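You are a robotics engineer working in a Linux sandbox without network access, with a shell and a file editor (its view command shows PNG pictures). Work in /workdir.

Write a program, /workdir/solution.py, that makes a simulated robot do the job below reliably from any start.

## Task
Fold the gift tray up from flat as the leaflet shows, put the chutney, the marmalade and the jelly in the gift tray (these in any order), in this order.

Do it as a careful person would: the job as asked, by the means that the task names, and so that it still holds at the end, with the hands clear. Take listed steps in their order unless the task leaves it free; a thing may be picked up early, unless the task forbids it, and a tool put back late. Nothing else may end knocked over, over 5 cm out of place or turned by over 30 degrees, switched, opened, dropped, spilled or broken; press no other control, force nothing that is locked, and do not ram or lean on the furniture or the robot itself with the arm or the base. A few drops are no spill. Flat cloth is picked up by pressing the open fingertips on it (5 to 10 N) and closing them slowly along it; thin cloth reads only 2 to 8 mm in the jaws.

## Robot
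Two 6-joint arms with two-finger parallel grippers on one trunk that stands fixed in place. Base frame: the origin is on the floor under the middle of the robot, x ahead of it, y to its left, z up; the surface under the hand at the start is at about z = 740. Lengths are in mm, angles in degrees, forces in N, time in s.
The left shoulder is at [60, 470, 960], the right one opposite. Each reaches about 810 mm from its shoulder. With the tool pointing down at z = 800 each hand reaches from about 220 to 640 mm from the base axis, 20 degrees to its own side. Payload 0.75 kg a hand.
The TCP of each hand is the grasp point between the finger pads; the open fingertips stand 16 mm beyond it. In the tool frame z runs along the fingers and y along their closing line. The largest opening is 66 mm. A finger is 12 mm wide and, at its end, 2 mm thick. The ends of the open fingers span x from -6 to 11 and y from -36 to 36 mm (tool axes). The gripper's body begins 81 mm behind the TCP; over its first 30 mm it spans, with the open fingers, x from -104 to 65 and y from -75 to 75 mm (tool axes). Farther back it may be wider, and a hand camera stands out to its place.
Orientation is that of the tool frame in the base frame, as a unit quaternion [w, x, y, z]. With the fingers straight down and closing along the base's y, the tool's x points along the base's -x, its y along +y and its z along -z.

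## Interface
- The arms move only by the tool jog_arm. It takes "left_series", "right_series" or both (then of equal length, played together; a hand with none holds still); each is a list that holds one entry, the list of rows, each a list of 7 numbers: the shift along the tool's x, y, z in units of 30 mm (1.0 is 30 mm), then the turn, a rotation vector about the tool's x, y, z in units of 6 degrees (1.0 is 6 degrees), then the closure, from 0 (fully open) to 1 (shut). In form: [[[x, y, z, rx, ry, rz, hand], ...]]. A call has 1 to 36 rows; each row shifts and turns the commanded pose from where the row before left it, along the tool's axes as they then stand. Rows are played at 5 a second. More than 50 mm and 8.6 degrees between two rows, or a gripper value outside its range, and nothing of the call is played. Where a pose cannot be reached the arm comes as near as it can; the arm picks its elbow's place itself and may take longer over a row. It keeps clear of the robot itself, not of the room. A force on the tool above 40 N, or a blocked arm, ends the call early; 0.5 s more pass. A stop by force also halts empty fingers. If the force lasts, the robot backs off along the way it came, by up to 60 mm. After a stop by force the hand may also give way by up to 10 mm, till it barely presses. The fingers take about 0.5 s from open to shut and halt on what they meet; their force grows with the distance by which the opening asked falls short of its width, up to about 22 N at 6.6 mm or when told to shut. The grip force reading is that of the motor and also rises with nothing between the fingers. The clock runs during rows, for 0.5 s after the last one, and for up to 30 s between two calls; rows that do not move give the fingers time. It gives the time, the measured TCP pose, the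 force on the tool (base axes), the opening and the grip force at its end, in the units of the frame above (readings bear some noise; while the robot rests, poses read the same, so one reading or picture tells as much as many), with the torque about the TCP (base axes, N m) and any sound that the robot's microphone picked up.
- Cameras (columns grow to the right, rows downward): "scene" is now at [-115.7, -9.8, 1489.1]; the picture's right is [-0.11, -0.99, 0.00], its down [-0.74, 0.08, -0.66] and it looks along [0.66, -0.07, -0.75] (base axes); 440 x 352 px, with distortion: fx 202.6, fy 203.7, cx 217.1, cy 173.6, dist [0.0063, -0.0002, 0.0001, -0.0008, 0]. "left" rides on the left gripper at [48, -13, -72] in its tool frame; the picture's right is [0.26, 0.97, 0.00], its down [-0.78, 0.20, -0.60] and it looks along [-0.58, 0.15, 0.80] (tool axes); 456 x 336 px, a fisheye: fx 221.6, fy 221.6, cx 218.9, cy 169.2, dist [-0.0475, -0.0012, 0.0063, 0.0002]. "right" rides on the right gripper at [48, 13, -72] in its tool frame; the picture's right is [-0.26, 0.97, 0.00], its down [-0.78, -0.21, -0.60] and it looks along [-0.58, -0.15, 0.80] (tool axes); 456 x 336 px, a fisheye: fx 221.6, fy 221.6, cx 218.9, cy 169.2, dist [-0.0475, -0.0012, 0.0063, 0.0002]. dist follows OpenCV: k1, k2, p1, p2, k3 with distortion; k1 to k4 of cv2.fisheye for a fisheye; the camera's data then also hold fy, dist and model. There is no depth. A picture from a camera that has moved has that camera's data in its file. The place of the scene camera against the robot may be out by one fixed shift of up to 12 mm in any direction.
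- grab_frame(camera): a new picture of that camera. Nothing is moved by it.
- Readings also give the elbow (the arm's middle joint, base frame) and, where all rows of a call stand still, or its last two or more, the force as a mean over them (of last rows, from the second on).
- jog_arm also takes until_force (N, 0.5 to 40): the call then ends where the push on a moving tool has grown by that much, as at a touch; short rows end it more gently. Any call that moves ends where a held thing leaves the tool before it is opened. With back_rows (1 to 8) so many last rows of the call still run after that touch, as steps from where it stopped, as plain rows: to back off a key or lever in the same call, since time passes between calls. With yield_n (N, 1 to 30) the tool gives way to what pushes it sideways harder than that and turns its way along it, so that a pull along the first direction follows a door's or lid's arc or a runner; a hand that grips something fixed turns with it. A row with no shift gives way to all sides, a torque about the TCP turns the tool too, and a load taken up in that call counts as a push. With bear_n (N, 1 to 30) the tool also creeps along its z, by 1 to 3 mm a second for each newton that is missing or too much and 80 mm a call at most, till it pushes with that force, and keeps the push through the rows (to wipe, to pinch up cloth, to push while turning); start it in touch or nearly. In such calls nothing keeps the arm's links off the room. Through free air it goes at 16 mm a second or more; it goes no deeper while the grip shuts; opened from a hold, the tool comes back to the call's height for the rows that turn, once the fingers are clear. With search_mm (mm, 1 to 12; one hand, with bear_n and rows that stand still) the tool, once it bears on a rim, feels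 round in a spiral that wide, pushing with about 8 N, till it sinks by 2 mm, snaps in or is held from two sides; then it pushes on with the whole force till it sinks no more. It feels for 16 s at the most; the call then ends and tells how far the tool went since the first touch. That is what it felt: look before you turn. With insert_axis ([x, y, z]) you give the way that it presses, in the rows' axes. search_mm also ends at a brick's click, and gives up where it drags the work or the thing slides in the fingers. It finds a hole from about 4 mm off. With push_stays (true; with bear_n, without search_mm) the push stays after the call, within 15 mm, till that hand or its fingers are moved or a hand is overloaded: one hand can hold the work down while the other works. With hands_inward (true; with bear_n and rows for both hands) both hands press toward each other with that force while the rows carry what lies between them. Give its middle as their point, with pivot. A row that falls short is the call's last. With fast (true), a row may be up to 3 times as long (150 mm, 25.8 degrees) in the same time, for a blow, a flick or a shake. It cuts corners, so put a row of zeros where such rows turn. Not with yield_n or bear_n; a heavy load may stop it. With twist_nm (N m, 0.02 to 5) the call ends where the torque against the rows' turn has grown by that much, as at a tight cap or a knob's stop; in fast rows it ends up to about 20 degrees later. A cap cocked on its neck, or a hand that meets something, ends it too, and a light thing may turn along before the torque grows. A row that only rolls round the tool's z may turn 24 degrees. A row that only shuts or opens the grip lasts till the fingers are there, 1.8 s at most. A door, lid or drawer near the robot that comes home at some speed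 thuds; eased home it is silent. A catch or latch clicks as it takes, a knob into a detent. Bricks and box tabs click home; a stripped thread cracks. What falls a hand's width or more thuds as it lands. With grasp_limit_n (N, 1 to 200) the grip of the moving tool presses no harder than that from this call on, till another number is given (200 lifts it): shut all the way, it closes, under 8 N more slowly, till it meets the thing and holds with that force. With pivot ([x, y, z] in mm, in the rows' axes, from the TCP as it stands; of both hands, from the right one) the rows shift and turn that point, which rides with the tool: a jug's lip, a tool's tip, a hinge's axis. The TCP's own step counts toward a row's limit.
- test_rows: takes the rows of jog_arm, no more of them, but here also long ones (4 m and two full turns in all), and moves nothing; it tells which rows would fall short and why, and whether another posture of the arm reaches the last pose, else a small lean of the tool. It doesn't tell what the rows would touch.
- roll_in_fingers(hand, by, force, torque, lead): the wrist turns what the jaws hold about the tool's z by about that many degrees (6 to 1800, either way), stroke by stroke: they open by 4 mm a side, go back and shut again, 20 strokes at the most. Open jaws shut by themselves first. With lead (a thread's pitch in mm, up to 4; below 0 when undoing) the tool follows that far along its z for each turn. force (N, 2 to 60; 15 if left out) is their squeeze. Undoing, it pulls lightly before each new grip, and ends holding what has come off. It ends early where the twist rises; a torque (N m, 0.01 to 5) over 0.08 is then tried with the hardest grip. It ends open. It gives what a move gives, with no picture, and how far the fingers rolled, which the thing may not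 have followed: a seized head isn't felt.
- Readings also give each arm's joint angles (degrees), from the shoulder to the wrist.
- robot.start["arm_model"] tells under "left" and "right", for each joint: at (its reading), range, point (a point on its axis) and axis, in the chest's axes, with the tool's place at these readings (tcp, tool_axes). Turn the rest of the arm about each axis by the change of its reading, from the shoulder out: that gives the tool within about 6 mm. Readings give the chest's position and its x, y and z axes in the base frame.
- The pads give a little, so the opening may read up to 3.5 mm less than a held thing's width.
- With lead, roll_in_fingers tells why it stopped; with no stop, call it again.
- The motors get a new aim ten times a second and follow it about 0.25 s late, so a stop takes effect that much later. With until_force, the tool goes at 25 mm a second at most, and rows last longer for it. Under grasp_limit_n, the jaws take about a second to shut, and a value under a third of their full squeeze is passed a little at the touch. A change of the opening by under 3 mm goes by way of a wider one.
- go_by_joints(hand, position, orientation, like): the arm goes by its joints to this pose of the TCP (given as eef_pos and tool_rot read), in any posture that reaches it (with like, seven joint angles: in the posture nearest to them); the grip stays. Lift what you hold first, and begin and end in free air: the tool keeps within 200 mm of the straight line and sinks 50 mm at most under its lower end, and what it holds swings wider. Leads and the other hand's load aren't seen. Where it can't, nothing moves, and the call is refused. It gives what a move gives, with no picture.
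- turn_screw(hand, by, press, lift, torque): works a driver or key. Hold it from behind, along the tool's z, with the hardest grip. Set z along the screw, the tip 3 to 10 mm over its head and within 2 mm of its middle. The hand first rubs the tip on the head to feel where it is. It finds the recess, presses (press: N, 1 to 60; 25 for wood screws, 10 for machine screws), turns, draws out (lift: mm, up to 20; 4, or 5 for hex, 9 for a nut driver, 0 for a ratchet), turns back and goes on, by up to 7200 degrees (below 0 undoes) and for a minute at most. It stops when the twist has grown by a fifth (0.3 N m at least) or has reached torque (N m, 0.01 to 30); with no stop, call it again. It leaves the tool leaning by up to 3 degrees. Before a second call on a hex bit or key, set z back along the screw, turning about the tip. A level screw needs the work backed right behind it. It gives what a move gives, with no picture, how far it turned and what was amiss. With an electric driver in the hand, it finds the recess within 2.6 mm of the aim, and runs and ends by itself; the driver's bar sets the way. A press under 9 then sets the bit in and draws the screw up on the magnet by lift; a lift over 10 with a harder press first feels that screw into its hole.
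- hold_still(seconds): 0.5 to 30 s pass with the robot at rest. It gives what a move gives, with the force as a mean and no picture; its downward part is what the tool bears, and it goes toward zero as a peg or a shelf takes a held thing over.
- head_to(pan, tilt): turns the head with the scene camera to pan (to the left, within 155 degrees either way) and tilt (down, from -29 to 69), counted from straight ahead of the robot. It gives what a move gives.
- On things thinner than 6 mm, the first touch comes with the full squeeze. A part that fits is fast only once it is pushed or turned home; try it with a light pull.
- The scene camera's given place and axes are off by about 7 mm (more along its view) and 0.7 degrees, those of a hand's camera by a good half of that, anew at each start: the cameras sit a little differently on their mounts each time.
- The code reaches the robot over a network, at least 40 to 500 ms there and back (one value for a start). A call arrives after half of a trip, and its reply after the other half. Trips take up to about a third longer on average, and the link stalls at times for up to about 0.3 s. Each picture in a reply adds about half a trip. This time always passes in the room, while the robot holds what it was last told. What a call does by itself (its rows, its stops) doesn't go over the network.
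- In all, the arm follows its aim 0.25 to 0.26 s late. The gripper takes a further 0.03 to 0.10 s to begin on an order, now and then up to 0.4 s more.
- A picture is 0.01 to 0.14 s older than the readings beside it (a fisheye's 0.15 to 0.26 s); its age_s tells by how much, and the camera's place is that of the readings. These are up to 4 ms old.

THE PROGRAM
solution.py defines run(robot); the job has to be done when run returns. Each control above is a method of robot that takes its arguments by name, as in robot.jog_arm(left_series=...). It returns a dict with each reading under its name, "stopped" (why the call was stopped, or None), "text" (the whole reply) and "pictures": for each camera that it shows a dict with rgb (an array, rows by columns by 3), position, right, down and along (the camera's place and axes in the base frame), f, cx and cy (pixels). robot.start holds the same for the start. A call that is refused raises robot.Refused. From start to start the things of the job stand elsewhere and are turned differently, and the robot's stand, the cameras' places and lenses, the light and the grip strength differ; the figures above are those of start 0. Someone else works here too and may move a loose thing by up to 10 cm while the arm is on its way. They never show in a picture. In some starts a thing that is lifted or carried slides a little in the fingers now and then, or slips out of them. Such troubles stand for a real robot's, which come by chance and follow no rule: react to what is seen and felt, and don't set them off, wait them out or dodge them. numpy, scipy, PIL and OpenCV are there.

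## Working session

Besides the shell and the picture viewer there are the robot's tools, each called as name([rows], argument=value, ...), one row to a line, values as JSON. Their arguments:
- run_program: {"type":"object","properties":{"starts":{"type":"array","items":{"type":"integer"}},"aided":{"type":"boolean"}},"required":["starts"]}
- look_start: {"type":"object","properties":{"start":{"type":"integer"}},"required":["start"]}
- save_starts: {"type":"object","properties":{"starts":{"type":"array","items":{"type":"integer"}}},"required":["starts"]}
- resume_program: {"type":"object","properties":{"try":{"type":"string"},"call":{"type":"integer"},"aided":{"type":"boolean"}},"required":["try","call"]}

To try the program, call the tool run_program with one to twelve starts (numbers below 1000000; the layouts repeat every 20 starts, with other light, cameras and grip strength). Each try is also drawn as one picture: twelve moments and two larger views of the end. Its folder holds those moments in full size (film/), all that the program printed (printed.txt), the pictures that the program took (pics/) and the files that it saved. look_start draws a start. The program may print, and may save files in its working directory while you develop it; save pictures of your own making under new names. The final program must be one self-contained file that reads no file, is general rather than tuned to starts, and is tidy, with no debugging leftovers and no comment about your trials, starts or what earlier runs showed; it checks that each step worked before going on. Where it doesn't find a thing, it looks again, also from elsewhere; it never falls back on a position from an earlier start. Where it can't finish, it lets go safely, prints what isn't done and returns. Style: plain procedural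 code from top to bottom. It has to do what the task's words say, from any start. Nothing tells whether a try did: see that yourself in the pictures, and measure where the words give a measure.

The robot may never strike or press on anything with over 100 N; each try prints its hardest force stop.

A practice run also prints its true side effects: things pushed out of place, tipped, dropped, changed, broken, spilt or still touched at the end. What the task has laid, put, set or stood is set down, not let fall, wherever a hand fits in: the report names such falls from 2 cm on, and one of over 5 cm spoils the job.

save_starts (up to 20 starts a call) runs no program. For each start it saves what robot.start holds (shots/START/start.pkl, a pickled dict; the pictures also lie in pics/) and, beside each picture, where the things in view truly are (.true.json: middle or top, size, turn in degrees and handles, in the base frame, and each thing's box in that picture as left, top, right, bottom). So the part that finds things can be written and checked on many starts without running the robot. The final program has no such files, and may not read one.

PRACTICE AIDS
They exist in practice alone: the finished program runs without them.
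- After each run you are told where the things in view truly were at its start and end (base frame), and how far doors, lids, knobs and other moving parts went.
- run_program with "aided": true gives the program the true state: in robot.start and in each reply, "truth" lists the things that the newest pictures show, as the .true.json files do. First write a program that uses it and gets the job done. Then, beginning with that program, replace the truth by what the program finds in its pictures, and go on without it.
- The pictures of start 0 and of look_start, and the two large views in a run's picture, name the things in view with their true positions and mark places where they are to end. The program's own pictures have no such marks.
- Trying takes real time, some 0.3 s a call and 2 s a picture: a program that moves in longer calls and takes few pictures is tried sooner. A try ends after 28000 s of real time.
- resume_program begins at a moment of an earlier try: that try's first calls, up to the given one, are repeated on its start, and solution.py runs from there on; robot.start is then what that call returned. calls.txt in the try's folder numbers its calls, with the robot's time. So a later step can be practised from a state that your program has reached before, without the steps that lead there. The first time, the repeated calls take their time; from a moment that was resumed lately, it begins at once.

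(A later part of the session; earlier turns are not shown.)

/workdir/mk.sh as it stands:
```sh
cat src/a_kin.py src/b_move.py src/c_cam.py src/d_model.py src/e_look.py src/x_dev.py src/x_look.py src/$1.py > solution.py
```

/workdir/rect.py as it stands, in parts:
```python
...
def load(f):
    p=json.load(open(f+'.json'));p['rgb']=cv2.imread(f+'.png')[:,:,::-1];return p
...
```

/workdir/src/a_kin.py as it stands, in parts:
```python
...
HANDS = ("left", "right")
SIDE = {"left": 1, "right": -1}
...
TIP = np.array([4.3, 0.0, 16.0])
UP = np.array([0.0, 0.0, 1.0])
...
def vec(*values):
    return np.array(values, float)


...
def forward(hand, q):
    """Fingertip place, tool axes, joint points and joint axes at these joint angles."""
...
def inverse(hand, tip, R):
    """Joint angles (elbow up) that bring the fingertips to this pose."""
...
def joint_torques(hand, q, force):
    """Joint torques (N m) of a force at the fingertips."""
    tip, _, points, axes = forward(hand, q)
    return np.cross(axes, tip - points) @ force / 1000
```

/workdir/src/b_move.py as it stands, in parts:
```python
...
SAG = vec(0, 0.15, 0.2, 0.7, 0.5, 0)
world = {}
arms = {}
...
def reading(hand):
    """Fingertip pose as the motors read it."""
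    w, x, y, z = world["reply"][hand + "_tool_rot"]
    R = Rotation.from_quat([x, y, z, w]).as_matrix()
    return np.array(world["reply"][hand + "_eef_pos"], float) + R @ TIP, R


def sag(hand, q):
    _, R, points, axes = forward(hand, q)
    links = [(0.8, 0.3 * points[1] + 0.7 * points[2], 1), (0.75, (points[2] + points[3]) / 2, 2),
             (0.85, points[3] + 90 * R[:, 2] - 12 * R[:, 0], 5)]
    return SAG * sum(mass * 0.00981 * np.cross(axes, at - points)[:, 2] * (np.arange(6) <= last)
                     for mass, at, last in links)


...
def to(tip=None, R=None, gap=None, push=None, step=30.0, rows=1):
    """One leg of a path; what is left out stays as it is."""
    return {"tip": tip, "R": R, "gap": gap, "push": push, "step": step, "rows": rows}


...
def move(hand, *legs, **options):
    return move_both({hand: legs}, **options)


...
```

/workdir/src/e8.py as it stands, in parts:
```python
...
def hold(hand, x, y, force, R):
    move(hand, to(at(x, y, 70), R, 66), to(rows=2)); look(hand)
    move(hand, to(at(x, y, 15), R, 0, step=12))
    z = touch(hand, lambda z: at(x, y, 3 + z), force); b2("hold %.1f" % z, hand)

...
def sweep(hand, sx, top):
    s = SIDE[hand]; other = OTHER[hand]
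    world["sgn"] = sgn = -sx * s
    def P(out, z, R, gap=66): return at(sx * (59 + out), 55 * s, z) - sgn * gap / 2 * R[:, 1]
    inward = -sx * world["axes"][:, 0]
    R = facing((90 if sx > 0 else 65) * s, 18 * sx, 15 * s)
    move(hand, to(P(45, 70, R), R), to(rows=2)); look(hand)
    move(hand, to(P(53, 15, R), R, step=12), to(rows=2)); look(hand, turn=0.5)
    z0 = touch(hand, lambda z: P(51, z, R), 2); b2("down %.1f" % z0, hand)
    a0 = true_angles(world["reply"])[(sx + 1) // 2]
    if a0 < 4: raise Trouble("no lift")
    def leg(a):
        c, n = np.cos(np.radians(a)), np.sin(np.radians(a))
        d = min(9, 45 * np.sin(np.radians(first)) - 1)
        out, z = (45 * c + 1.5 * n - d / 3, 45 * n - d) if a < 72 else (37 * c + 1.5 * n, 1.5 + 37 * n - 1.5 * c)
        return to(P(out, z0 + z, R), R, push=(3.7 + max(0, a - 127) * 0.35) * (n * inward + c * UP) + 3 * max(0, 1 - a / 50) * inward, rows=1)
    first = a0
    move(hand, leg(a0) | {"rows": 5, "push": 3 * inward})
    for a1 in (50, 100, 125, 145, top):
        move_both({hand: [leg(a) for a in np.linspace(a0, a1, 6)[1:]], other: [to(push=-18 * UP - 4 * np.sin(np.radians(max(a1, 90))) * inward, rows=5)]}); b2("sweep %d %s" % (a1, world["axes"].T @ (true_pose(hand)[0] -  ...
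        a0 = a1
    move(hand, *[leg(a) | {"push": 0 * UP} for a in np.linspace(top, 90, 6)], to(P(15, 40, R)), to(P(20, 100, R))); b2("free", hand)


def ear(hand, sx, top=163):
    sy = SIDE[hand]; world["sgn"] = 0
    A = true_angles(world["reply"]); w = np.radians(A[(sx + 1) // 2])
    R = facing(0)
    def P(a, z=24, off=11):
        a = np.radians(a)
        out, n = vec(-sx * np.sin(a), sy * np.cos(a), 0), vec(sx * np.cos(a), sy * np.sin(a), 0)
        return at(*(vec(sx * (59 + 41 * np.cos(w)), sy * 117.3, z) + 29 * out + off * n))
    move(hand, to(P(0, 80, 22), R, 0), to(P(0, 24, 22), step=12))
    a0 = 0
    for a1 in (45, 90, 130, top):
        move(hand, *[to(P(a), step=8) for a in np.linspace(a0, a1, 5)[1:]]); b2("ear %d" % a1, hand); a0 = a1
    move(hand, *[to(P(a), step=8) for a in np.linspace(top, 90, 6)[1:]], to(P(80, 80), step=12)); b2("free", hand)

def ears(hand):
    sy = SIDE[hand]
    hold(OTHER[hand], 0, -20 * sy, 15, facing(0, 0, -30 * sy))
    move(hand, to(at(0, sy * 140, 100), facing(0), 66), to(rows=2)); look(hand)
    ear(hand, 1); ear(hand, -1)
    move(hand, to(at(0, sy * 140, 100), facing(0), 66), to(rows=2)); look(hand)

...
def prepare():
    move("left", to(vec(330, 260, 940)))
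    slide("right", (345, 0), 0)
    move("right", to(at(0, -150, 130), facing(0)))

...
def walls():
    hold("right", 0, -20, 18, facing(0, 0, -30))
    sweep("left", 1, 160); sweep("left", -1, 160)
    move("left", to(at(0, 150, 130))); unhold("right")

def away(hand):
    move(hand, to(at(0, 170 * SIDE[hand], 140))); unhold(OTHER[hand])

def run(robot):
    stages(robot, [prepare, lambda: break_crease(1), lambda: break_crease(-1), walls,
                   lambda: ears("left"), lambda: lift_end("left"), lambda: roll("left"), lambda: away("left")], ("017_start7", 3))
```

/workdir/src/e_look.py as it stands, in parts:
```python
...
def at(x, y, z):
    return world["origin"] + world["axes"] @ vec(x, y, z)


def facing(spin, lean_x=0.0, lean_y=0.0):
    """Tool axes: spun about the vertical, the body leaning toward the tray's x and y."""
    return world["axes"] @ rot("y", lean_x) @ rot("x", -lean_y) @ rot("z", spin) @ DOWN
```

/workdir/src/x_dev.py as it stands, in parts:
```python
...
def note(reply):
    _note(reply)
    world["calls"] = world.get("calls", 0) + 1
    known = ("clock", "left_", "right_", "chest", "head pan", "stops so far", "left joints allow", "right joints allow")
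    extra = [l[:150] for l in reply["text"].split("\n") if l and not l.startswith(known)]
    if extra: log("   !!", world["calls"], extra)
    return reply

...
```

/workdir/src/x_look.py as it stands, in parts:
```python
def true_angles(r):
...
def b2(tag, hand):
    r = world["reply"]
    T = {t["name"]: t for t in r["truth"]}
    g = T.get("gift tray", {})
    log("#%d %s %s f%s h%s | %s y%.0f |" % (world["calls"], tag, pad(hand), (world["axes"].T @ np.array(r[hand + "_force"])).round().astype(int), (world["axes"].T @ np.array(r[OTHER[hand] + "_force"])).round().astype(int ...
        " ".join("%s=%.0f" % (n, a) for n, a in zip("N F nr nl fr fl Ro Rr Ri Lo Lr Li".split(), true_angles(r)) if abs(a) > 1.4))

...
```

resume_program(try="runs/017_start7", call=51, aided=true)

```text
start 7: the program crashed; ended at 138 s after 21 calls; force stops 0; side effects: gift tray is still touched; picture: runs/018_start7/film.png
truly, at the start (base frame, mm): gift tray middle [373.0, -82.0, 741.0], turned -87.0 degrees; chutney middle [445.0, 258.0, 771.0], turned -23.0 degrees; gift tray inside top [377.0, -82.0, 743.0], turned -87.0 degrees; marmalade middle [546.0, -201.0, 771.0], turned 76.0 degrees; jelly middle [421.0, -435.0, 771.0], turned 110.0 degrees; gift tray right inner wall middle [384.0, -276.0, 741.0], turned to -0.0 degrees (shut 90.0, open 0.0); gift tray right wall top middle [383.0, -251.0, 741.0], turned to -0.0 degrees (shut 90.0, open 0.0); gift tray right back ear middle [461.0, -220.0, 741.0], turned to -0.0 degrees (shut 90.0, open 0.0); gift tray right outer wall middle [381.0, -225.0, 741.0], turned to 0.0 degrees (shut 90.0, open 0.0); gift tray left wall top middle [362.0, 87.0, 741.0], turned to -0.0 degrees (shut 90.0, open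 0.0); gift tray left inner wall middle [361.0, 113.0, 741.0], turned to -0.0 degrees (shut 90.0, open 0.0); gift tray left outer wall middle [364.0, 61.0, 741.0], turned to 0.0 degrees (shut 90.0, open 0.0); gift tray left front ear middle [284.0, 56.0, 741.0], turned to -0.0 degrees (shut 90.0, open 0.0); gift tray right front ear middle [301.0, -229.0, 741.0], turned to 0.0 degrees (shut 90.0, open 0.0); gift tray left back ear middle [444.0, 66.0, 741.0], turned to 0.0 degrees (shut 90.0, open 0.0); gift tray front wall middle [291.0, -87.0, 741.0], turned to -0.0 degrees (shut 90.0, open 0.0)
truly, at the end (base frame, mm): gift tray middle [331.0, -10.0, 741.0], turned -80.0 degrees; chutney middle [445.0, 258.0, 771.0], turned -23.0 degrees; gift tray inside top [335.0, -9.0, 743.0], turned -80.0 degrees; marmalade middle [546.0, -201.0, 771.0], turned 76.0 degrees; jelly middle [421.0, -435.0, 771.0], turned 110.0 degrees; gift tray back wall middle [394.0, 1.0, 764.0], turned to 78.7 degrees (shut 90.0, open 0.0); gift tray front wall middle [251.0, -24.0, 745.0], turned to 9.7 degrees (shut 90.0, open 0.0); gift tray left front ear middle [228.0, 117.0, 745.0], turned to 0.4 degrees (shut 90.0, open 0.0); gift tray right outer wall middle [356.0, -152.0, 742.0], turned to 0.2 degrees (shut 90.0, open 0.0); gift tray right back ear middle [424.0, -138.0, 761.0], turned to -14.7 degrees (shut 90.0, open 0.0); gift tray left outer wall middle [307.0, 131.0, 742.0], turned to 0.1 degrees (shut 90.0, open 0.0); gift tray right wall top middle [360.0, -177.0, 742.0], turned to -0.0 degrees (shut 90.0, open 0.0); gift tray right front ear middle [277.0, -165.0, 745.0], turned to 0.2 degrees (shut 90.0, open 0.0); gift tray left wall top middle [302.0, 157.0, 742.0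], turned to -0.0 degrees (shut 90.0, open 0.0); gift tray right inner wall middle [364.0, -202.0, 742.0], turned to -0.0 degrees (shut 90.0, open 0.0); gift tray left inner wall middle [298.0, 182.0, 742.0], turned to -0.0 degrees (shut 90.0, open 0.0)
truly, parts that move: gift tray right inner wall turns from 90 (shut) to 0 (open) degrees: -0 at the start, -0 to -0 on the way, -0 at the end; gift tray right wall top turns from 90 (shut) to 0 (open) degrees: -0 at the start, -0 to -0 on the way, -0 at the end; gift tray right back ear turns from 90 (shut) to 0 (open) degrees: -0 at the start, -30.5 to 0.5 on the way, -14.7 at the end; gift tray right outer wall turns from 90 (shut) to 0 (open) degrees: 0 at the start, 0 to 2 on the way, 0.2 at the end; gift tray left wall top turns from 90 (shut) to 0 (open) degrees: -0 at the start, -0 to -0 on the way, -0 at the end; gift tray left inner wall turns from 90 (shut) to 0 (open) degrees: -0 at the start, -0 to -0 on the way, -0 at the end; gift tray left outer wall turns from 90 (shut) to 0 (open) degrees: 0 at the start, 0 to 3 on the way, 0.1 at the end; gift tray left front ear turns from 90 (shut) to 0 (open) degrees: -0 at the start, -0 to 0.5 on the way, 0.4 at the end
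Traceback (most recent call last):
  File "solution.py", line 722, in run
    stages(robot, [prepare, lambda: break_crease(1), lambda: break_crease(-1), walls,
    ~~~~~~^^^^^^^^^^^^^^^^^^^^^^^^^^^^^^^^^^^^^^^^^^^^^^^^^^^^^^^^^^^^^^^^^^^^^^^^^^^
  File "solution.py", line 576, in stages
    if i < len(steps): steps[i]()
                       ~~~~~~~~^^
  File "solution.py", line 715, in walls
    sweep("left", 1, 160); sweep("left", -1, 160)
                           ~~~~~^^^^^^^^^^^^^^^^^
  File "solution.py", line 622, in sweep
    move(hand, to(P(53, 15, R), R, step=12), to(rows=2)); look(hand, turn=0.5)
    ~~~~^^^^^^^^^^^^^^^^^^^^^^^^^^^^^^^^^^^^^^^^^^^^^^^^
  File "solution.py", line 197, in move
    return move_both({hand: legs}, **options)
  File "solution.py", line 188, in move_both
    raise Trouble([line for line in reply["text"].split("\n") if "out of reach" in line][0])
<run_path>.Trouble: left hand out of reach, approached as far as the arm can: row 4 (row 4: the arm would meet the robot's body; short by 10.0 mm and 1.0 degrees)
```

```bash
cd /workdir && for d in $(ls -d runs/* | tail -1); do echo $d; grep -v "snap\|look" $d/log.txt | sed 's/ h\[[-0-9 ]*\]//' | cut -c1-200; done
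```

```text
runs/018_start7
== stage 3 call 51
#47 hold 1.3 [  1.7 -19.4   4.3] f[ 9  8 15] | [337  -9 741] y5 | N=10 F=16
#51 down 4.3 [109.7  53.    4.5] f[2 1 8] | [336 -10 741] y5 | N=10 F=16
#53 sweep 50 [-1.5  2.7 -4.7] [84.5 57.7 24.8] f[15 -7 -8] | [333 -10 742] y7 | N=10 F=44
#54 sweep 100 [-0.1  2.8 -3.9] [53.9 57.9 38.5] f[11 -5 -5] | [332 -10 741] y9 | N=10 F=89
#55 sweep 125 [4.2 2.8 0.6] [43.2 57.7 37.6] f[12 -7 -2] | [332 -10 741] y9 | N=10 F=106
#56 sweep 145 [-4.7  1.5 -0.3] [24.8 56.1 27.7] f[ 8  3 13] | [331 -10 741] y10 | N=10 F=139 fr=-8 fl=-8
#57 sweep 160 [-2.8  1.5  3.7] [21.8 55.9 23.4] f[ 9  2 20] | [331 -10 741] y10 | N=10 F=148 fr=-30 fl=-30
#58 free [79.5 51.9 99.3] f[ 0  1 -4] | [331 -10 741] y10 | N=10 F=79 fr=-15 fl=-15
   !! 60 ["left hand out of reach, approached as far as the arm can: row 4 (row 4: the arm would meet the robot's body; short by 10.0 mm and 1.0 degrees)"]
```

```bash
cd /workdir && cat > lib.py <<'E'
exec("".join(open("/workdir/src/%s.py"%n).read() for n in "a_kin b_move c_cam d_model e_look".split()))
import pickle, glob
np.set_printoptions(precision=2, suppress=True, linewidth=200)
E
python3 - <<'E'
from lib import *
for st in (5,6):
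  w,a,n=pickle.load(open('runs/017_start7/stage%d.pkl'%st,'rb')); world.update(w); arms.update(a)
  h='right'; r=w['reply']; arm=a[h]
  q=inverse(h,*reading(h)); qc=inverse(h,*arm['command']); qg=arm['q']
  tip,R,P,A=forward(h,q); F=np.array(r[h+'_force']); T=np.array(r[h+'_ft_torque'])
  tau=-(np.cross(A,tip-R@TIP-P)@F/1000+A@T)
  print('q',q,'\nq-goal',q-qg,'\ncmd-q-sag',qc-q-sag(h,q),'\ntau',tau,'\nK',tau/(qc-q-sag(h,q)),'\nwant',joint_torques(h,q,arm['push']),'way',arm['way'],F,T, r[h+'_joint angles'])
E
```

```text
q [49.69 40.42 97.06 46.31 30.13  0.54] 
q-goal [-0.01 -0.22  0.62  1.1  -0.83 -1.06] 
cmd-q-sag [ 0.28  2.72  1.   -1.91  0.82  0.54] 
tau [ 0.67  8.7   6.39 -1.22  1.02 -0.13] 
K [ 2.36  3.2   6.42  0.64  1.25 -0.23] 
want [ 0.    7.65  4.06 -0.82  0.05 -0.03] way [ 1.    1.    1.   -1.   -0.48 -1.  ] [ 4.3  4.6 14.6] [ 0.13  0.17 -0.06] [49.7, 40.4, 0.0, 97.1, 46.4, 30.1, 0.3]
q [49.71 40.38 97.2  46.44 30.07  0.3 ] 
q-goal [ 0.01 -0.26  0.76  1.23 -0.88 -1.29] 
cmd-q-sag [ 0.26  2.76  0.85 -2.04  0.87  0.78] 
tau [ 0.7   9.1   6.25 -1.23  0.94 -0.16] 
K [ 2.73  3.3   7.35  0.6   1.08 -0.2 ] 
want [ 0.    7.64  4.05 -0.82  0.05 -0.03] way [ 1.    1.    1.   -1.   -0.48 -1.  ] [ 3.5  3.5 15.8] [ 0.16  0.09 -0.14] [49.7, 40.4, 0.0, 97.2, 46.4, 30.2, 0.3]
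```

```bash
cd /workdir && python3 - <<'E'
s=open('/workdir/src/x_dev.py').read()
s=s.replace('''    known = ("clock"''','''    with open("data.pkl", "ab") as f: pickle.dump(({k: v for k, v in reply.items() if k not in ("pictures", "text")}, arms), f)
    known = ("clock"''')
open('/workdir/src/x_dev.py','w').write(s)
s=open('/workdir/src/e8.py').read()
s=s.replace("18 * sx, 15 * s)","13 * sx, (22 if sx > 0 else 10) * s)").replace("(345, 0), 0)","(372, 0), -3)").replace(', ("017_start7", 3))',')').replace('hold("right", 0, -20, 18,','hold("right", 0, -20, 22,').replace("push=-18 * UP - 4","push=-22 * UP - 4").replace("(3.7 + max","(4.5 + max")
open('/workdir/src/e8.py','w').write(s)
E
sh mk.sh e8
```

```text
(no output)
```

run_program(starts=[7], aided=true)

```text
start 7: the program ran to its end; ended at 248 s after 138 calls; force stops 1, the hardest at 40 N; side effects: none; picture: runs/019_start7/film.png
truly, at the start (base frame, mm): gift tray middle [373.0, -82.0, 741.0], turned -87.0 degrees; chutney middle [445.0, 258.0, 771.0], turned -23.0 degrees; gift tray inside top [377.0, -82.0, 743.0], turned -87.0 degrees; marmalade middle [546.0, -201.0, 771.0], turned 76.0 degrees; jelly middle [421.0, -435.0, 771.0], turned 110.0 degrees; gift tray right inner wall middle [384.0, -276.0, 741.0], turned to -0.0 degrees (shut 90.0, open 0.0); gift tray right wall top middle [383.0, -251.0, 741.0], turned to -0.0 degrees (shut 90.0, open 0.0); gift tray right back ear middle [461.0, -220.0, 741.0], turned to -0.0 degrees (shut 90.0, open 0.0); gift tray right outer wall middle [381.0, -225.0, 741.0], turned to 0.0 degrees (shut 90.0, open 0.0); gift tray left wall top middle [362.0, 87.0, 741.0], turned to -0.0 degrees (shut 90.0, open 0.0); gift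 tray left inner wall middle [361.0, 113.0, 741.0], turned to -0.0 degrees (shut 90.0, open 0.0); gift tray left outer wall middle [364.0, 61.0, 741.0], turned to 0.0 degrees (shut 90.0, open 0.0); gift tray left front ear middle [284.0, 56.0, 741.0], turned to -0.0 degrees (shut 90.0, open 0.0); gift tray right front ear middle [301.0, -229.0, 741.0], turned to 0.0 degrees (shut 90.0, open 0.0); gift tray left back ear middle [444.0, 66.0, 741.0], turned to 0.0 degrees (shut 90.0, open 0.0); gift tray front wall middle [291.0, -87.0, 741.0], turned to -0.0 degrees (shut 90.0, open 0.0)
truly, at the end (base frame, mm): gift tray middle [386.0, -81.0, 741.0], turned -85.0 degrees; chutney middle [445.0, 258.0, 771.0], turned -23.0 degrees; gift tray inside top [390.0, -80.0, 743.0], turned -85.0 degrees; marmalade middle [546.0, -201.0, 771.0], turned 76.0 degrees; jelly middle [421.0, -435.0, 771.0], turned 110.0 degrees; gift tray left front ear middle [310.0, 56.0, 763.0], turned to -1.5 degrees (shut 90.0, open 0.0); gift tray left wall top middle [369.0, 88.0, 742.0], turned to 0.9 degrees (shut 90.0, open 0.0); gift tray right back ear middle [475.0, -211.0, 761.0], turned to -33.3 degrees (shut 90.0, open 0.0); gift tray left inner wall middle [367.0, 113.0, 743.0], turned to 0.6 degrees (shut 90.0, open 0.0); gift tray left outer wall middle [372.0, 62.0, 742.0], turned to 0.5 degrees (shut 90.0, open 0.0); gift tray right outer wall middle [399.0, -223.0, 742.0], turned to 0.0 degrees (shut 90.0, open 0.0); gift tray left back ear middle [451.0, 63.0, 760.0], turned to -40.6 degrees (shut 90.0, open 0.0); gift tray right wall top middle [402.0, -249.0, 742.0], turned to -0.0 degrees (shut 90.0, open 0.0); gift tray right front ear middle [323.0, -226.0, 761.0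], turned to -33.9 degrees (shut 90.0, open 0.0); gift tray right inner wall middle [404.0, -274.0, 742.0], turned to -0.0 degrees (shut 90.0, open 0.0); gift tray back wall middle [448.0, -75.0, 764.0], turned to 81.6 degrees (shut 90.0, open 0.0)
truly, parts that move: gift tray right inner wall turns from 90 (shut) to 0 (open) degrees: -0 at the start, -0 to -0 on the way, -0 at the end; gift tray right wall top turns from 90 (shut) to 0 (open) degrees: -0 at the start, -0 to -0 on the way, -0 at the end; gift tray right back ear turns from 90 (shut) to 0 (open) degrees: -0 at the start, -48.3 to 0.2 on the way, -33.3 at the end; gift tray right outer wall turns from 90 (shut) to 0 (open) degrees: 0 at the start, 0 to 2.4 on the way, 0 at the end; gift tray left wall top turns from 90 (shut) to 0 (open) degrees: -0 at the start, -0 to 5.8 on the way, 0.9 at the end; gift tray left inner wall turns from 90 (shut) to 0 (open) degrees: -0 at the start, -0 to 0.7 on the way, 0.6 at the end; gift tray left outer wall turns from 90 (shut) to 0 (open) degrees: 0 at the start, -7.3 to 3.4 on the way, 0.5 at the end; gift tray left front ear turns from 90 (shut) to 0 (open) degrees: -0 at the start, -58 to 12 on the way, -1.5 at the end
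```

```bash
cd /workdir && for d in $(ls -d runs/* | tail -1); do echo $d; grep -v "snap\|look\|rise" $d/log.txt | sed 's/ h\[[-0-9 ]*\]//' | cut -c1-200; done
```

```text
runs/019_start7
== stage 0 call 2
#6 touch [-29.8   3.6   5.4] f[7 8 9] | [374 -80 741] y4 | 
#7 slid [-25.5  88.3  11.3] f[10 14 -4] | [366  -3 741] y3 | 
== stage 1 call 11
#13 hold -0.5 [ 73.  -28.4   2. ] f[ 7  6 17] | [367  -3 742] y3 | 
#17 down -2.9 [-107.2   -3.1   -3. ] f[ 3 -8  5] | [367  -3 742] y3 | 
#18 ease [-105.3   -2.5   -2.2] f[-4 -8 -2] | [366  -4 742] y3 | 
#24 off [-115.1    0.    23.8] f[  5 -11  -4] | [367  -4 754] y3 | F=12 Ro=2 Lo=2
#26 let go [  -1.9 -148.8  130.2] f[ 6  5 -1] | [366  -4 741] y3 | F=12
== stage 2 call 31
#30 hold 2.7 [-69.5  36.9   5.3] f[ 6  9 14] | [364  -8 742] y3 | F=12
#34 down -0.3 [108.7  70.9  -0.5] f[ 5 -5  9] | [363  -9 742] y3 | F=12
#35 ease [100.6  70.1   1.9] f[ 9 -1  0] | [363  -9 742] y3 | F=17
#41 off [114.3  69.6  27.9] f[-10   9   1] | [362  -9 751] y3 | N=9 F=17 Ro=2 Lo=2
#43 let go [   1.7 -149.2  132.8] f[-1  0 -5] | [364  -5 741] y3 | N=9 F=17
== stage 3 call 51
#47 hold 1.0 [  2.3 -18.6   3.8] f[ 8  9 19] | [364  -5 741] y3 | N=10 F=17
#51 down 6.9 [110.1  51.8   7.1] f[-1 -1  6] | [363  -5 741] y3 | N=10 F=17
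#53 sweep 50 [-4.1 -1.1 -0.9] [82.  53.6 31.4] f[14 -8 -7] | [361  -6 741] y4 | N=10 F=54
#54 sweep 100 [-5.8 -0.2 -2.9] [48.1 54.4 41.9] f[15 -7 -6] | [361  -6 741] y4 | N=10 F=108
#55 sweep 125 [-3.3  0.   1.4] [35.7 54.5 40.8] f[11 -6 -1] | [361  -6 741] y4 | N=10 F=125
#56 sweep 145 [-3.5 -0.   1.7] [26.1 54.4 32.5] f[10  3 14] | [361  -6 741] y4 | N=10 F=143 fr=-16 fl=-16
#57 sweep 160 [-2.6 -0.   4. ] [22.1 54.4 26.4] f[11  1 19] | [361  -6 741] y4 | N=10 F=153 fr=-48 fl=-48
#58 free [ 79.4  51.1 100.3] f[-1  0 -5] | [361  -6 741] y4 | N=10 F=82 fr=-33 fl=-33
#62 down 1.3 [-109.5   52.3    1.2] f[-1 -1  6] | [361  -6 741] y4 | N=10 F=82 fr=-33 fl=-33
#64 sweep 50 [-7.  -0.4 -3.4] [-94.   54.5  26.1] f[-10   3  -8] | [361  -6 741] y4 | N=45 F=82 fr=-33 fl=-33
#65 sweep 100 [ 0.  -0.7 -0.5] [-54.3  53.7  39. ] f[-10   6   2] | [361  -7 741] y4 | N=105 F=82 fr=-33 fl=-33
#66 sweep 125 [-2.  -1.2 -1. ] [-41.2  53.5  33.2] f[-11   7   2] | [361  -7 741] y4 | N=127 F=82 fr=-33 fl=-33
#67 sweep 145 [-3.4 -1.2  0.9] [-33.3  53.3  26.4] f[-15   6  12] | [361  -7 741] y4 | N=142 F=82 nr=-14 nl=-14 fr=-33 fl=-33
#68 sweep 160 [-2.9 -1.2  1.8] [-28.   53.3  19. ] f[-11   1  19] | [361  -7 741] y4 | N=156 F=82 nr=-58 nl=-58 fr=-33 fl=-33
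#69 free [-80.7  55.  101.8] f[ 0  1 -4] | [361  -7 741] y4 | N=83 F=82 nr=-34 nl=-34 fr=-33 fl=-33
== stage 4 call 84
#75 hold 4.7 [  3.1 -19.9   7.8] f[ 8  9 14] | [363  -6 741] y3 | N=82 F=82 nr=-34 nl=-34 fr=-33 fl=-33
#78 ear 45 [ 73.6 151.6  41. ] f[ 8  2 10] | [362  -7 741] y3 | N=82 F=80 nr=-34 nl=-34 fr=-34 fl=-10
#79 ear 90 [ 71.5 151.3  41.1] f[ 1 17 19] | [362  -7 741] y3 | N=82 F=80 nr=-34 nl=-34 fr=-34 fl=-6
#80 ear 130 [ 85.  142.   38.4] f[ 4 20 15] | [361 -10 741] y3 | N=82 F=81 nr=-34 nl=-34 fr=-34 fl=-37
#81 ear 163 [ 86.9 127.7  35.4] f[ 2 13 11] | [361 -13 741] y2 | N=82 F=84 nr=-34 nl=-34 fr=-34 fl=-60
#82 free [ 39.7 130.6  82. ] f[-1 -1 -4] | [361 -13 741] y2 | N=82 F=82 nr=-34 nl=-34 fr=-33 fl=-43
   !! 84 ['stopped in row 5 (left hand): the force on the tool passed its limit at 40 N (the readings are from after the stop); the commanded pose is now the mea']
#84 ear 45 [-86.2 145.1  34.4] f[ 2 -3  3] | [363 -14 742] y2 | N=80 F=82 nr=-36 nl=-32 fr=-33 fl=-43
#85 ear 90 [-22.6 138.7  36.9] f[-4 19 16] | [372 -22 743] y1 | N=119 F=82 nr=-34 nl=12 fr=-33 fl=-41 Lo=-5 Lr=4
#86 ear 130 [-17.6 120.9  35.2] f[-3 18 12] | [379 -38 744] y3 | N=126 F=82 nr=-34 nl=12 fr=-33 fl=-41 Lo=-7 Lr=6
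#87 ear 163 [-34.3  89.4  38.7] f[-3 10  9] | [382 -69 742] y6 | N=105 F=82 nr=-34 nl=11 fr=-33 fl=-41 Lr=2
#88 free [-33.4 130.   87.3] f[ 0  1 -4] | [382 -69 742] y5 | N=83 F=82 nr=-34 fr=-33 fl=-41
== stage 5 call 105
#93 down 12.2 [  0.9 220.   11.7] f[ 6 -8  0] | [382 -69 742] y5 | N=83 F=82 nr=-34 fr=-33 fl=-41
#94 ease [ -6.3 196.2  20.6] f[ 0  1 -5] | [382 -80 741] y6 | N=83 F=82 nr=-34 fr=-33 fl=-41
#99 off [  2.9 222.7  67.4] f[ 0  1 -5] | [382 -80 741] y6 | N=83 F=82 nr=-34 fr=-33 fl=-41
== stage 6 call 117
#101 up 40 [ -2.1 187.4  68.3] f[ 1  1 -5] | [382 -80 741] y6 | N=83 F=82 nr=-34 fr=-33 fl=-41
#102 up 70 [ -2.2 147.6  94.1] f[-3  8  0] | [382 -80 741] y6 | N=83 F=82 nr=-34 fr=-33 fl=-41
#103 up 90 [ -1.8 115.9  97.5] f[-5  8  0] | [382 -80 741] y6 | N=83 F=82 nr=-34 fr=-33 fl=-41
#104 over 60 w66 [ 1.4 89.3 79.7] f[-4 11  3] | [382 -80 741] y6 | N=83 F=82 nr=-34 fr=-33 fl=-41
#105 over 90 w65 [ 8.2 86.7 65.1] f[-5 16  6] | [387 -83 741] y5 | N=82 F=82 nr=-34 nl=-2 fr=-33 fl=-41
#106 over 115 w54 [ 8.2 84.2 55.8] f[-7 15  9] | [388 -84 741] y5 | N=82 F=82 nr=-34 nl=-2 fr=-33 fl=-41
#107 over 135 w34 [10.  82.  55.1] f[-6 16 15] | [389 -85 741] y5 | N=82 F=82 nr=-34 nl=-2 fr=-33 fl=-41
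#108 over 150 w25 [11.  85.5 54.7] f[ 0  3 20] | [389 -85 741] y5 | N=82 F=82 nr=-34 nl=-2 fr=-33 fl=-41
#109 over 165 w18 [11.1 88.7 53.8] f[  5 -10  10] | [389 -85 741] y5 | N=82 F=82 nr=-34 nl=-2 fr=-33 fl=-41
#110 over 178 w11 [10.8 92.5 53.2] f[ 3 -4 12] | [389 -84 741] y5 | N=82 F=82 nr=-34 nl=-2 fr=-33 fl=-41
#111 shut w0.0 [10.3 97.8 52.8] f[ 2 -6 11] | [388 -84 741] y5 | N=82 F=82 nr=-34 nl=-2 fr=-33 fl=-41
#112 open [ 8.9 84.2 53.9] f[ 3 -9 11] | [388 -84 741] y5 | N=82 F=82 nr=-34 nl=-2 fr=-33 fl=-41
#113 clear [  0.   82.6 120.9] f[-1  0 -4] | [387 -82 741] y5 | N=82 F=82 nr=-34 nl=-2 fr=-33 fl=-41
== stage 7 call 136
== stage 8 call 138
```

```bash
cd /workdir && cat >> lib.py <<'E'
def load_data(d):
    out=[]
    with open(d+'/data.pkl','rb') as f:
        while True:
            try: out.append(pickle.load(f))
            except EOFError: return out
def torques(h):
    r=world['reply']; q=inverse(h,*reading(h))
    tip,R,P,A=forward(h,q); F=np.array(r[h+'_force']); T=np.array(r[h+'_ft_torque'])
    return q,-(np.cross(A,tip-R@TIP-P)@F/1000+A@T)
E
python3 - <<'E'
from lib import *
D=load_data('runs/019_start7')
for h in HANDS:
    rows=[]
    for i,(r,a) in enumerate(D[2:83]):
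        world['reply']=r
        q,tau=torques(h); qc=inverse(h,*a[h]['command'])
        rows.append(np.r_[qc-q,tau,sag(h,q)/np.where(SAG>0,SAG,1),i+3,q])
    X=np.array(rows)
    print(h)
    for j in range(6):
        A=np.c_[X[:,6+j],X[:,12+j],np.ones(len(X))]
        c=np.linalg.lstsq(A,X[:,j],rcond=None)[0]; res=X[:,j]-A@c
        print(j,'K %.2f sag %.2f off %.2f res %.2f'%(1/c[0],c[1],c[2],res.std()), res[::5].round(1))
E
```

```text
left
0 K 1.33 sag 0.00 off 0.16 res 0.30 [ 0.1  0.   0.2 -0.2 -0.4 -0.   0.  -0.1  0.1 -0.8  0.2  0.2  0.2  0.3 -0.1 -0.2 -0.1]
1 K 3.75 sag 0.07 off -0.58 res 0.49 [-0.2  0.1  0.2 -0.4  0.2 -0.2  0.8 -0.5 -0.3  0.8 -0.6 -0.5  0.8  0.3 -0.2 -0.5  0.2]
2 K 6.14 sag 0.49 off 0.93 res 0.43 [ 0.4  0.2  0.1 -0.4  0.3 -0.5 -0.3 -0.6 -0.9  0.2 -0.3  0.5 -0.5 -0.1  0.1  0.6  0. ]
3 K 1.27 sag 0.78 off -0.01 res 0.21 [-0.3 -0.3 -0.1  0.3  0.2  0.1  0.   0.1 -0.1  0.3  0.1  0.4  0.2 -0.1  0.1  0.6 -0. ]
4 K 5.72 sag 2.08 off -0.13 res 0.34 [-0.1  0.   0.2 -0.4 -0.2 -0.   0.2  0.5  0.1  0.1  0.3  0.3  0.3  0.3 -0.  -0.1 -0.7]
5 K 0.36 sag 0.00 off 0.07 res 0.22 [-0.   0.1  0.1 -0.  -0.1 -0.2 -0.  -0.3 -0.1 -0.4 -0.3  0.2 -0.  -0.3  0.2 -0.4 -0.4]
right
0 K 1.53 sag 0.00 off 0.01 res 0.30 [ 0.   0.3 -0.3  0.1  0.2  0.1 -0.2 -0.3 -0.1 -0.3 -0.3 -0.4 -0.3  0.3  0.5 -0.2  0. ]
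1 K 4.31 sag 0.11 off -0.05 res 0.32 [-0.1 -0.6 -0.2  0.   0.1  0.4  0.5  0.  -0.4  0.  -0.  -0.1 -0.1 -0.1  0.3 -0.   0.1]
2 K 4.55 sag 0.14 off -0.07 res 0.29 [-0.  -0.4  0.1 -0.1  0.1 -0.2 -0.3  0.5 -0.1  0.3 -0.6  0.2  0.2  0.  -0.1 -0.3 -0.2]
3 K 0.99 sag 1.38 off -0.24 res 0.29 [ 0.3  0.4  0.1 -0.2 -0.3 -0.4  0.5  0.1  0.5 -0.1 -0.2  0.   0.1 -0.1  0.  -0.1  0.1]
4 K 2.59 sag -0.76 off -0.02 res 0.36 [-0.1  0.2 -0.1  0.4  0.4 -0.2  0.2 -0.2  0.1  0.1 -0.4  0.1  0.1  0.   0.5 -0.1 -0.5]
5 K 5.23 sag 0.00 off 0.26 res 0.33 [-0.3 -0.1  0.   0.1  0.1  0.7 -0.6  0.  -0.4  0.1  0.1 -0.2 -0.2 -0.  -0.5  0.2  0.1]
```

```bash
cd /workdir && python3 - <<'E'
s=open('/workdir/src/e8.py').read()
s=s.replace("move(hand, to(P(0, 80, 22), R, 0), to(P(0, 24, 22), step=12))\n    a0 = 0\n    for a1 in (45, 90, 130, top):","move(hand, to(P(-50, 80, 20), R, 0), to(P(-50, 24, 20), step=12))\n    a0 = -50\n    for a1 in (0, 45, 90, 130, top):")
s=s.replace('''lambda: away("left")])''','''lambda: away("left")], ("019_start7", 4))''')
open('/workdir/src/e8.py','w').write(s)
s=open('/workdir/src/x_look.py').read()
s=s.replace('''        " ".join("%s=%.0f" % (n, a) for n, a in zip("N F nr nl fr fl Ro Rr Ri Lo Lr Li".split(), true_angles(r)) if abs(a) > 1.4))''','''        " ".join("%s=%.0f" % (n, a) for n, a, b in zip("N F nr nl fr fl Ro Rr Ri Lo Lr Li".split(), true_angles(r), world.get("told", np.zeros(12))) if abs(a - b) > 1.4))
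    world["told"] = np.where(abs(true_angles(r) - world.get("told", 0)) > 1.4, true_angles(r), world.get("told", 0))''')
open('/workdir/src/x_look.py','w').write(s)
E
sh mk.sh e8
```

```text
(no output)
```

resume_program(try="runs/019_start7", call=84, aided=true)

```text
start 7: the program ran to its end; ended at 250 s after 56 calls; force stops 1, the hardest at 40 N; side effects: none; picture: runs/020_start7/film.png
truly, at the start (base frame, mm): gift tray middle [373.0, -82.0, 741.0], turned -87.0 degrees; chutney middle [445.0, 258.0, 771.0], turned -23.0 degrees; gift tray inside top [377.0, -82.0, 743.0], turned -87.0 degrees; marmalade middle [546.0, -201.0, 771.0], turned 76.0 degrees; jelly middle [421.0, -435.0, 771.0], turned 110.0 degrees; gift tray right inner wall middle [384.0, -276.0, 741.0], turned to -0.0 degrees (shut 90.0, open 0.0); gift tray right wall top middle [383.0, -251.0, 741.0], turned to -0.0 degrees (shut 90.0, open 0.0); gift tray right back ear middle [461.0, -220.0, 741.0], turned to -0.0 degrees (shut 90.0, open 0.0); gift tray right outer wall middle [381.0, -225.0, 741.0], turned to 0.0 degrees (shut 90.0, open 0.0); gift tray left wall top middle [362.0, 87.0, 741.0], turned to -0.0 degrees (shut 90.0, open 0.0); gift tray left inner wall middle [361.0, 113.0, 741.0], turned to -0.0 degrees (shut 90.0, open 0.0); gift tray left outer wall middle [364.0, 61.0, 741.0], turned to 0.0 degrees (shut 90.0, open 0.0); gift tray left front ear middle [284.0, 56.0, 741.0], turned to -0.0 degrees (shut 90.0, open 0.0); gift tray right front ear middle [301.0, -229.0, 741.0], turned to 0.0 degrees (shut 90.0, open 0.0); gift tray left back ear middle [444.0, 66.0, 741.0], turned to 0.0 degrees (shut 90.0, open 0.0); gift tray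 front wall middle [291.0, -87.0, 741.0], turned to -0.0 degrees (shut 90.0, open 0.0)
truly, at the end (base frame, mm): gift tray middle [384.0, -48.0, 741.0], turned -90.0 degrees; chutney middle [445.0, 258.0, 771.0], turned -23.0 degrees; gift tray inside top [388.0, -48.0, 743.0], turned -90.0 degrees; marmalade middle [546.0, -201.0, 771.0], turned 76.0 degrees; jelly middle [421.0, -435.0, 771.0], turned 110.0 degrees; gift tray left back ear middle [421.0, 73.0, 766.0], turned to 82.8 degrees (shut 90.0, open 0.0); gift tray left front ear middle [339.0, 89.0, 765.0], turned to 39.9 degrees (shut 90.0, open 0.0); gift tray right back ear middle [459.0, -187.0, 761.0], turned to -32.3 degrees (shut 90.0, open 0.0); gift tray left wall top middle [384.0, 122.0, 742.0], turned to 0.4 degrees (shut 90.0, open 0.0); gift tray left inner wall middle [384.0, 147.0, 743.0], turned to 0.3 degrees (shut 90.0, open 0.0); gift tray left outer wall middle [384.0, 96.0, 742.0], turned to 0.6 degrees (shut 90.0, open 0.0); gift tray right outer wall middle [383.0, -191.0, 742.0], turned to 0.3 degrees (shut 90.0, open 0.0); gift tray right wall top middle [383.0, -217.0, 742.0], turned to -0.0 degrees (shut 90.0, open 0.0); gift tray right inner wall middle [383.0, -243.0, 742.0], turned to -0.0 degrees (shut 90.0, open 0.0); gift tray right front ear middle [307.0, -186.0, 761.0], turned to -33.7 degrees (shut 90.0, open 0.0); gift tray back wall middle [446.0, -48.0, 764.0], turned to 82.0 degrees (shut 90.0, open 0.0)
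truly, parts that move: gift tray right inner wall turns from 90 (shut) to 0 (open) degrees: -0 at the start, -0 to -0 on the way, -0 at the end; gift tray right wall top turns from 90 (shut) to 0 (open) degrees: -0 at the start, -0 to -0 on the way, -0 at the end; gift tray right back ear turns from 90 (shut) to 0 (open) degrees: -0 at the start, -48.3 to 0.2 on the way, -32.3 at the end; gift tray right outer wall turns from 90 (shut) to 0 (open) degrees: 0 at the start, 0 to 2.4 on the way, 0.3 at the end; gift tray left wall top turns from 90 (shut) to 0 (open) degrees: -0 at the start, -0 to 1.4 on the way, 0.4 at the end; gift tray left inner wall turns from 90 (shut) to 0 (open) degrees: -0 at the start, -0 to 0.3 on the way, 0.3 at the end; gift tray left outer wall turns from 90 (shut) to 0 (open) degrees: 0 at the start, -0.2 to 3.4 on the way, 0.6 at the end; gift tray left front ear turns from 90 (shut) to 0 (open) degrees: -0 at the start, -58 to 40.1 on the way, 39.9 at the end
```

```bash
cd /workdir && for d in $(ls -d runs/* | tail -1); do echo $d; grep -v "snap\|look" $d/log.txt | sed 's/ h\[[-0-9 ]*\]//' | cut -c1-200; done
```

```text
runs/020_start7
== stage 4 call 84
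#75 hold 4.4 [  2.8 -19.6   7.6] f[ 8  8 14] | [362  -6 741] y3 | N=82 F=82 nr=-34 nl=-34 fr=-33 fl=-33
#78 ear 0 [ 77.3 146.3  25. ] f[ 9 -6 -3] | [362  -6 741] y3 | F=83 fl=9
#79 ear 45 [ 54.9 144.4  24.2] f[ 9 -5 -3] | [362  -7 741] y3 | F=92 fl=44
#80 ear 90 [ 41.8 130.6  26.6] f[-4  8  4] | [361  -7 741] y3 | fl=77
#81 ear 130 [ 39.4 109.8  27.6] f[-5  9  2] | [361  -7 741] y3 | F=90 fl=139
#82 ear 163 [48.6 93.1 26.9] f[-6  7  2] | [361  -7 741] y3 | F=80 fl=163
#83 free [ 37.6 131.7  82.1] f[ 0 -1 -4] | [361  -7 741] y3 | fl=83
#85 ear 0 [-77.1 144.7  25.9] f[-4  2 -1] | [361  -7 741] y3 | nl=-8
#86 ear 45 [-53.2 142.9  25.1] f[-5  5  4] | [361  -7 741] y3 | N=94 nl=31
#87 ear 90 [-40.9 137.5  24. ] f[-14  19  15] | [367 -13 741] y1 | nl=37
#88 ear 130 [-30.8 128.2  23.9] f[-12  29  16] | [376 -21 741] y0 | 
   !! 89 ['stopped in row 3 (left hand): the force on the tool passed its limit at 40 N (the readings are from after the stop); the commanded pose is now the mea']
#89 ear 163 [-29.2 126.5  23.7] f[ 1 -3  1] | [380 -29 741] y0 | nl=31
#90 free [-35.7 129.5  89.2] f[ 0 -1 -5] | [381 -30 741] y1 | N=83 nl=40
== stage 5 call 107
#95 down 6.3 [  3. 217.   6.] f[ 6 -6 -1] | [381 -30 741] y1 | 
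#96 ease [ -4.6 194.9  13.9] f[ 0  0 -4] | [381 -44 741] y1 | 
#97 rise 6 [ -3.5 193.4  27.1] f[ 0  1 -5] | [381 -44 741] y1 | 
#98 rise 13 [ -2.9 193.   40.1] f[ 0  1 -5] | [381 -44 741] y1 | 
#99 rise 25 [ -3.9 188.5  57.5] f[ 0  1 -5] | [381 -44 741] y1 | 
#100 rise 38 [ -5.  179.   74.9] f[ 0  1 -5] | [381 -44 741] y1 | 
#101 off [  4.4 222.8  69.7] f[ 0  1 -4] | [381 -44 741] y1 | 
== stage 6 call 119
#103 up 40 [  0.6 186.3  67.7] f[ 0  1 -6] | [381 -44 741] y1 | 
#104 up 70 [  1.2 146.2  94.2] f[-4  7  2] | [381 -44 741] y1 | 
#105 up 90 [  0.2 113.3  99. ] f[-5  7  1] | [381 -44 741] y1 | 
#106 over 60 w66 [ 0.6 87.5 78.8] f[-6  8  1] | [381 -44 741] y1 | 
#107 over 90 w66 [ 2.4 81.2 62. ] f[-4  8  1] | [381 -44 741] y1 | 
#108 over 115 w54 [ 2.9 81.7 46.7] f[-5  8  2] | [381 -44 741] y1 | 
#109 over 135 w34 [ 1. 84. 40.] f[-6  8  4] | [381 -44 741] y1 | F=85 fl=90
#110 over 150 w25 [-0.8 91.3 32.9] f[-1 -2  3] | [382 -44 741] y0 | F=92
#111 over 165 w18 [ 0.8 95.7 32.3] f[ 2 -7  6] | [383 -48 741] y0 | 
#112 over 178 w10 [  0.7 100.4  32.5] f[ 5 -9  1] | [383 -48 741] y0 | fl=92
#113 shut w0.0 [  1.  107.6  31.6] f[ 2 -6  4] | [383 -48 741] y0 | fl=96
#114 open [ 4.  97.8 31.2] f[ 1 -1 -1] | [384 -48 741] y0 | F=82 fl=83
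#115 clear [  1.7  83.  120.7] f[ 0 -1 -5] | [384 -48 741] y0 | 
== stage 7 call 138
== stage 8 call 140
```

```bash
cd /workdir && python3 - <<'E'
s=open('/workdir/src/e8.py').read()
a=s.index("def ear("); b=s.index("def ears(")
s=s[:a]+'''def ear(hand, sx, top=172):
    sy = SIDE[hand]; world["sgn"] = 0
    def leg(a, z=12, extra=0, **k):
        s, off, lean = [np.interp(a, [-50, 0, 45, 90, 130, 170], v) for v in ([40, 43, 42, 38, 34, 30], [7, 7, 8, 13, 17, 12], [16, 16, 16, 6, 0, 0])]
        a = np.radians(a)
        out, n = vec(-sx * np.sin(a), sy * np.cos(a), 0), vec(sx * np.cos(a), sy * np.sin(a), 0)
        return to(at(*(vec(sx * 62, sy * 117.3, z) + s * out + (off + extra) * n)), facing(0, sx * lean, sy * lean), 0, **k)
    move(hand, leg(-50, 80, 8), leg(-50, 12, 8, step=12))
    a0 = -50
    for a1 in (0, 45, 90, 130, top):
        move(hand, *[leg(a, step=8) for a in np.linspace(a0, a1, 5)[1:]]); b2("ear %d" % a1, hand); a0 = a1
    move(hand, *[leg(a, step=8) for a in np.linspace(top, 90, 6)[1:]], leg(80, 80, step=12)); b2("free", hand)

'''+s[b:]
open('/workdir/src/e8.py','w').write(s)
E
sh mk.sh e8
```

```text
(no output)
```

resume_program(try="runs/019_start7", call=84, aided=true)

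```text
start 7: the program crashed; ended at 190 s after 15 calls; force stops 0; side effects: gift tray is still touched; picture: runs/021_start7/film.png
truly, at the start (base frame, mm): gift tray middle [373.0, -82.0, 741.0], turned -87.0 degrees; chutney middle [445.0, 258.0, 771.0], turned -23.0 degrees; gift tray inside top [377.0, -82.0, 743.0], turned -87.0 degrees; marmalade middle [546.0, -201.0, 771.0], turned 76.0 degrees; jelly middle [421.0, -435.0, 771.0], turned 110.0 degrees; gift tray right inner wall middle [384.0, -276.0, 741.0], turned to -0.0 degrees (shut 90.0, open 0.0); gift tray right wall top middle [383.0, -251.0, 741.0], turned to -0.0 degrees (shut 90.0, open 0.0); gift tray right back ear middle [461.0, -220.0, 741.0], turned to -0.0 degrees (shut 90.0, open 0.0); gift tray right outer wall middle [381.0, -225.0, 741.0], turned to 0.0 degrees (shut 90.0, open 0.0); gift tray left wall top middle [362.0, 87.0, 741.0], turned to -0.0 degrees (shut 90.0, open 0.0); gift tray left inner wall middle [361.0, 113.0, 741.0], turned to -0.0 degrees (shut 90.0, open 0.0); gift tray left outer wall middle [364.0, 61.0, 741.0], turned to 0.0 degrees (shut 90.0, open 0.0); gift tray left front ear middle [284.0, 56.0, 741.0], turned to -0.0 degrees (shut 90.0, open 0.0); gift tray right front ear middle [301.0, -229.0, 741.0], turned to 0.0 degrees (shut 90.0, open 0.0); gift tray left back ear middle [444.0, 66.0, 741.0], turned to 0.0 degrees (shut 90.0, open 0.0); gift tray front wall middle [291.0, -87.0, 741.0], turned to -0.0 degrees (shut 90.0, open 0.0)
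truly, at the end (base frame, mm): gift tray middle [361.0, -7.0, 741.0], turned -87.0 degrees; chutney middle [445.0, 258.0, 771.0], turned -23.0 degrees; gift tray inside top [365.0, -7.0, 743.0], turned -87.0 degrees; marmalade middle [546.0, -201.0, 771.0], turned 76.0 degrees; jelly middle [421.0, -435.0, 771.0], turned 110.0 degrees; gift tray left front ear middle [278.0, 127.0, 761.0], turned to -33.9 degrees (shut 90.0, open 0.0); gift tray back wall middle [424.0, -4.0, 764.0], turned to 80.1 degrees (shut 90.0, open 0.0); gift tray front wall middle [300.0, -11.0, 764.0], turned to 82.4 degrees (shut 90.0, open 0.0); gift tray right outer wall middle [370.0, -151.0, 742.0], turned to 0.7 degrees (shut 90.0, open 0.0); gift tray left outer wall middle [353.0, 136.0, 741.0], turned to 0.0 degrees (shut 90.0, open 0.0); gift tray left wall top middle [352.0, 162.0, 742.0], turned to 0.0 degrees (shut 90.0, open 0.0); gift tray right back ear middle [446.0, -141.0, 760.0], turned to -33.4 degrees (shut 90.0, open 0.0); gift tray left inner wall middle [350.0, 187.0, 742.0], turned to -0.0 degrees (shut 90.0, open 0.0); gift tray right front ear middle [294.0, -150.0, 761.0], turned to -33.9 degrees (shut 90.0, open 0.0); gift tray right wall top middle [371.0, -176.0, 742.0], turned to -0.0 degrees (shut 90.0, open 0.0); gift tray left back ear middle [392.0, 114.0, 767.0], turned to 85.5 degrees (shut 90.0, open 0.0)
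truly, parts that move: gift tray right inner wall turns from 90 (shut) to 0 (open) degrees: -0 at the start, -0 to -0 on the way, -0 at the end; gift tray right wall top turns from 90 (shut) to 0 (open) degrees: -0 at the start, -0 to -0 on the way, -0 at the end; gift tray right back ear turns from 90 (shut) to 0 (open) degrees: -0 at the start, -33.4 to -0 on the way, -33.4 at the end; gift tray right outer wall turns from 90 (shut) to 0 (open) degrees: 0 at the start, 0 to 0.7 on the way, 0.7 at the end; gift tray left wall top turns from 90 (shut) to 0 (open) degrees: -0 at the start, -0 to -0 on the way, 0 at the end; gift tray left inner wall turns from 90 (shut) to 0 (open) degrees: -0 at the start, -0 to -0 on the way, -0 at the end; gift tray left outer wall turns from 90 (shut) to 0 (open) degrees: 0 at the start, 0 to 0 on the way, 0 at the end; gift tray left front ear turns from 90 (shut) to 0 (open) degrees: -0 at the start, -34 to -0 on the way, -33.9 at the end
Traceback (most recent call last):
  File "solution.py", line 723, in run
    stages(robot, [prepare, lambda: break_crease(1), lambda: break_crease(-1), walls,
    ~~~~~~^^^^^^^^^^^^^^^^^^^^^^^^^^^^^^^^^^^^^^^^^^^^^^^^^^^^^^^^^^^^^^^^^^^^^^^^^^^
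  File "solution.py", line 578, in stages
    if i < len(steps): steps[i]()
                       ~~~~~~~~^^
  File "solution.py", line 724, in <lambda>
    lambda: ears("left"), lambda: lift_end("left"), lambda: roll("left"), lambda: away("left")], ("019_start7", 4))
            ~~~~^^^^^^^^
  File "solution.py", line 658, in ears
    ear(hand, 1); ear(hand, -1)
                  ~~~^^^^^^^^^^
  File "solution.py", line 648, in ear
    move(hand, leg(-50, 80, 8), leg(-50, 12, 8, step=12))
    ~~~~^^^^^^^^^^^^^^^^^^^^^^^^^^^^^^^^^^^^^^^^^^^^^^^^^
  File "solution.py", line 197, in move
    return move_both({hand: legs}, **options)
  File "solution.py", line 188, in move_both
    raise Trouble([line for line in reply["text"].split("\n") if "out of reach" in line][0])
<run_path>.Trouble: left hand out of reach, approached as far as the arm can: row 10 (row 10: the arm would meet the robot's body; short by 9.0 mm and 0.0 degrees)
```

```bash
cd /workdir && for d in $(ls -d runs/* | tail -1); do echo $d; grep -v "snap\|look" $d/log.txt | sed 's/ h\[[-0-9 ]*\]//' | cut -c1-200; done
```

```text
runs/021_start7
== stage 4 call 84
#75 hold 4.6 [  2.7 -19.    7.8] f[ 8  8 14] | [362  -6 741] y3 | N=82 F=82 nr=-34 nl=-34 fr=-33 fl=-33
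#78 ear 0 [ 68.5 158.9  12.3] f[ 9 -5 -4] | [362  -7 741] y3 | fl=11
#79 ear 45 [ 41.4 153.6  11.8] f[ 9 -3 -4] | [362  -7 741] y3 | fl=44
#80 ear 90 [ 26.  129.3  14.6] f[ 0  2 -3] | [362  -7 741] y3 | fl=85
#81 ear 130 [ 26.3 107.4  14.6] f[-4  8  3] | [362  -7 741] y3 | fl=129
#82 ear 172 [45.6 87.6 14.7] f[-7  8  3] | [362  -7 741] y3 | F=80 fl=167
#83 free [ 24.8 134.2  81.7] f[ 0 -2 -4] | [362  -7 741] y3 | fl=86
   !! 84 ["left hand out of reach, approached as far as the arm can: row 10 (row 10: the arm would meet the robot's body; short by 9.0 mm and 0.0 degrees)"]
```

```bash
cd /workdir && python3 - <<'E'
s=open('/workdir/src/e8.py').read()
s=s.replace("[7, 7, 8, 13, 17, 12], [16, 16, 16, 6, 0, 0]","[12, 7, 8, 13, 17, 11], [3, 14, 16, 6, 0, 0]")
open('/workdir/src/e8.py','w').write(s)
E
sh mk.sh e8
```

```text
(no output)
```

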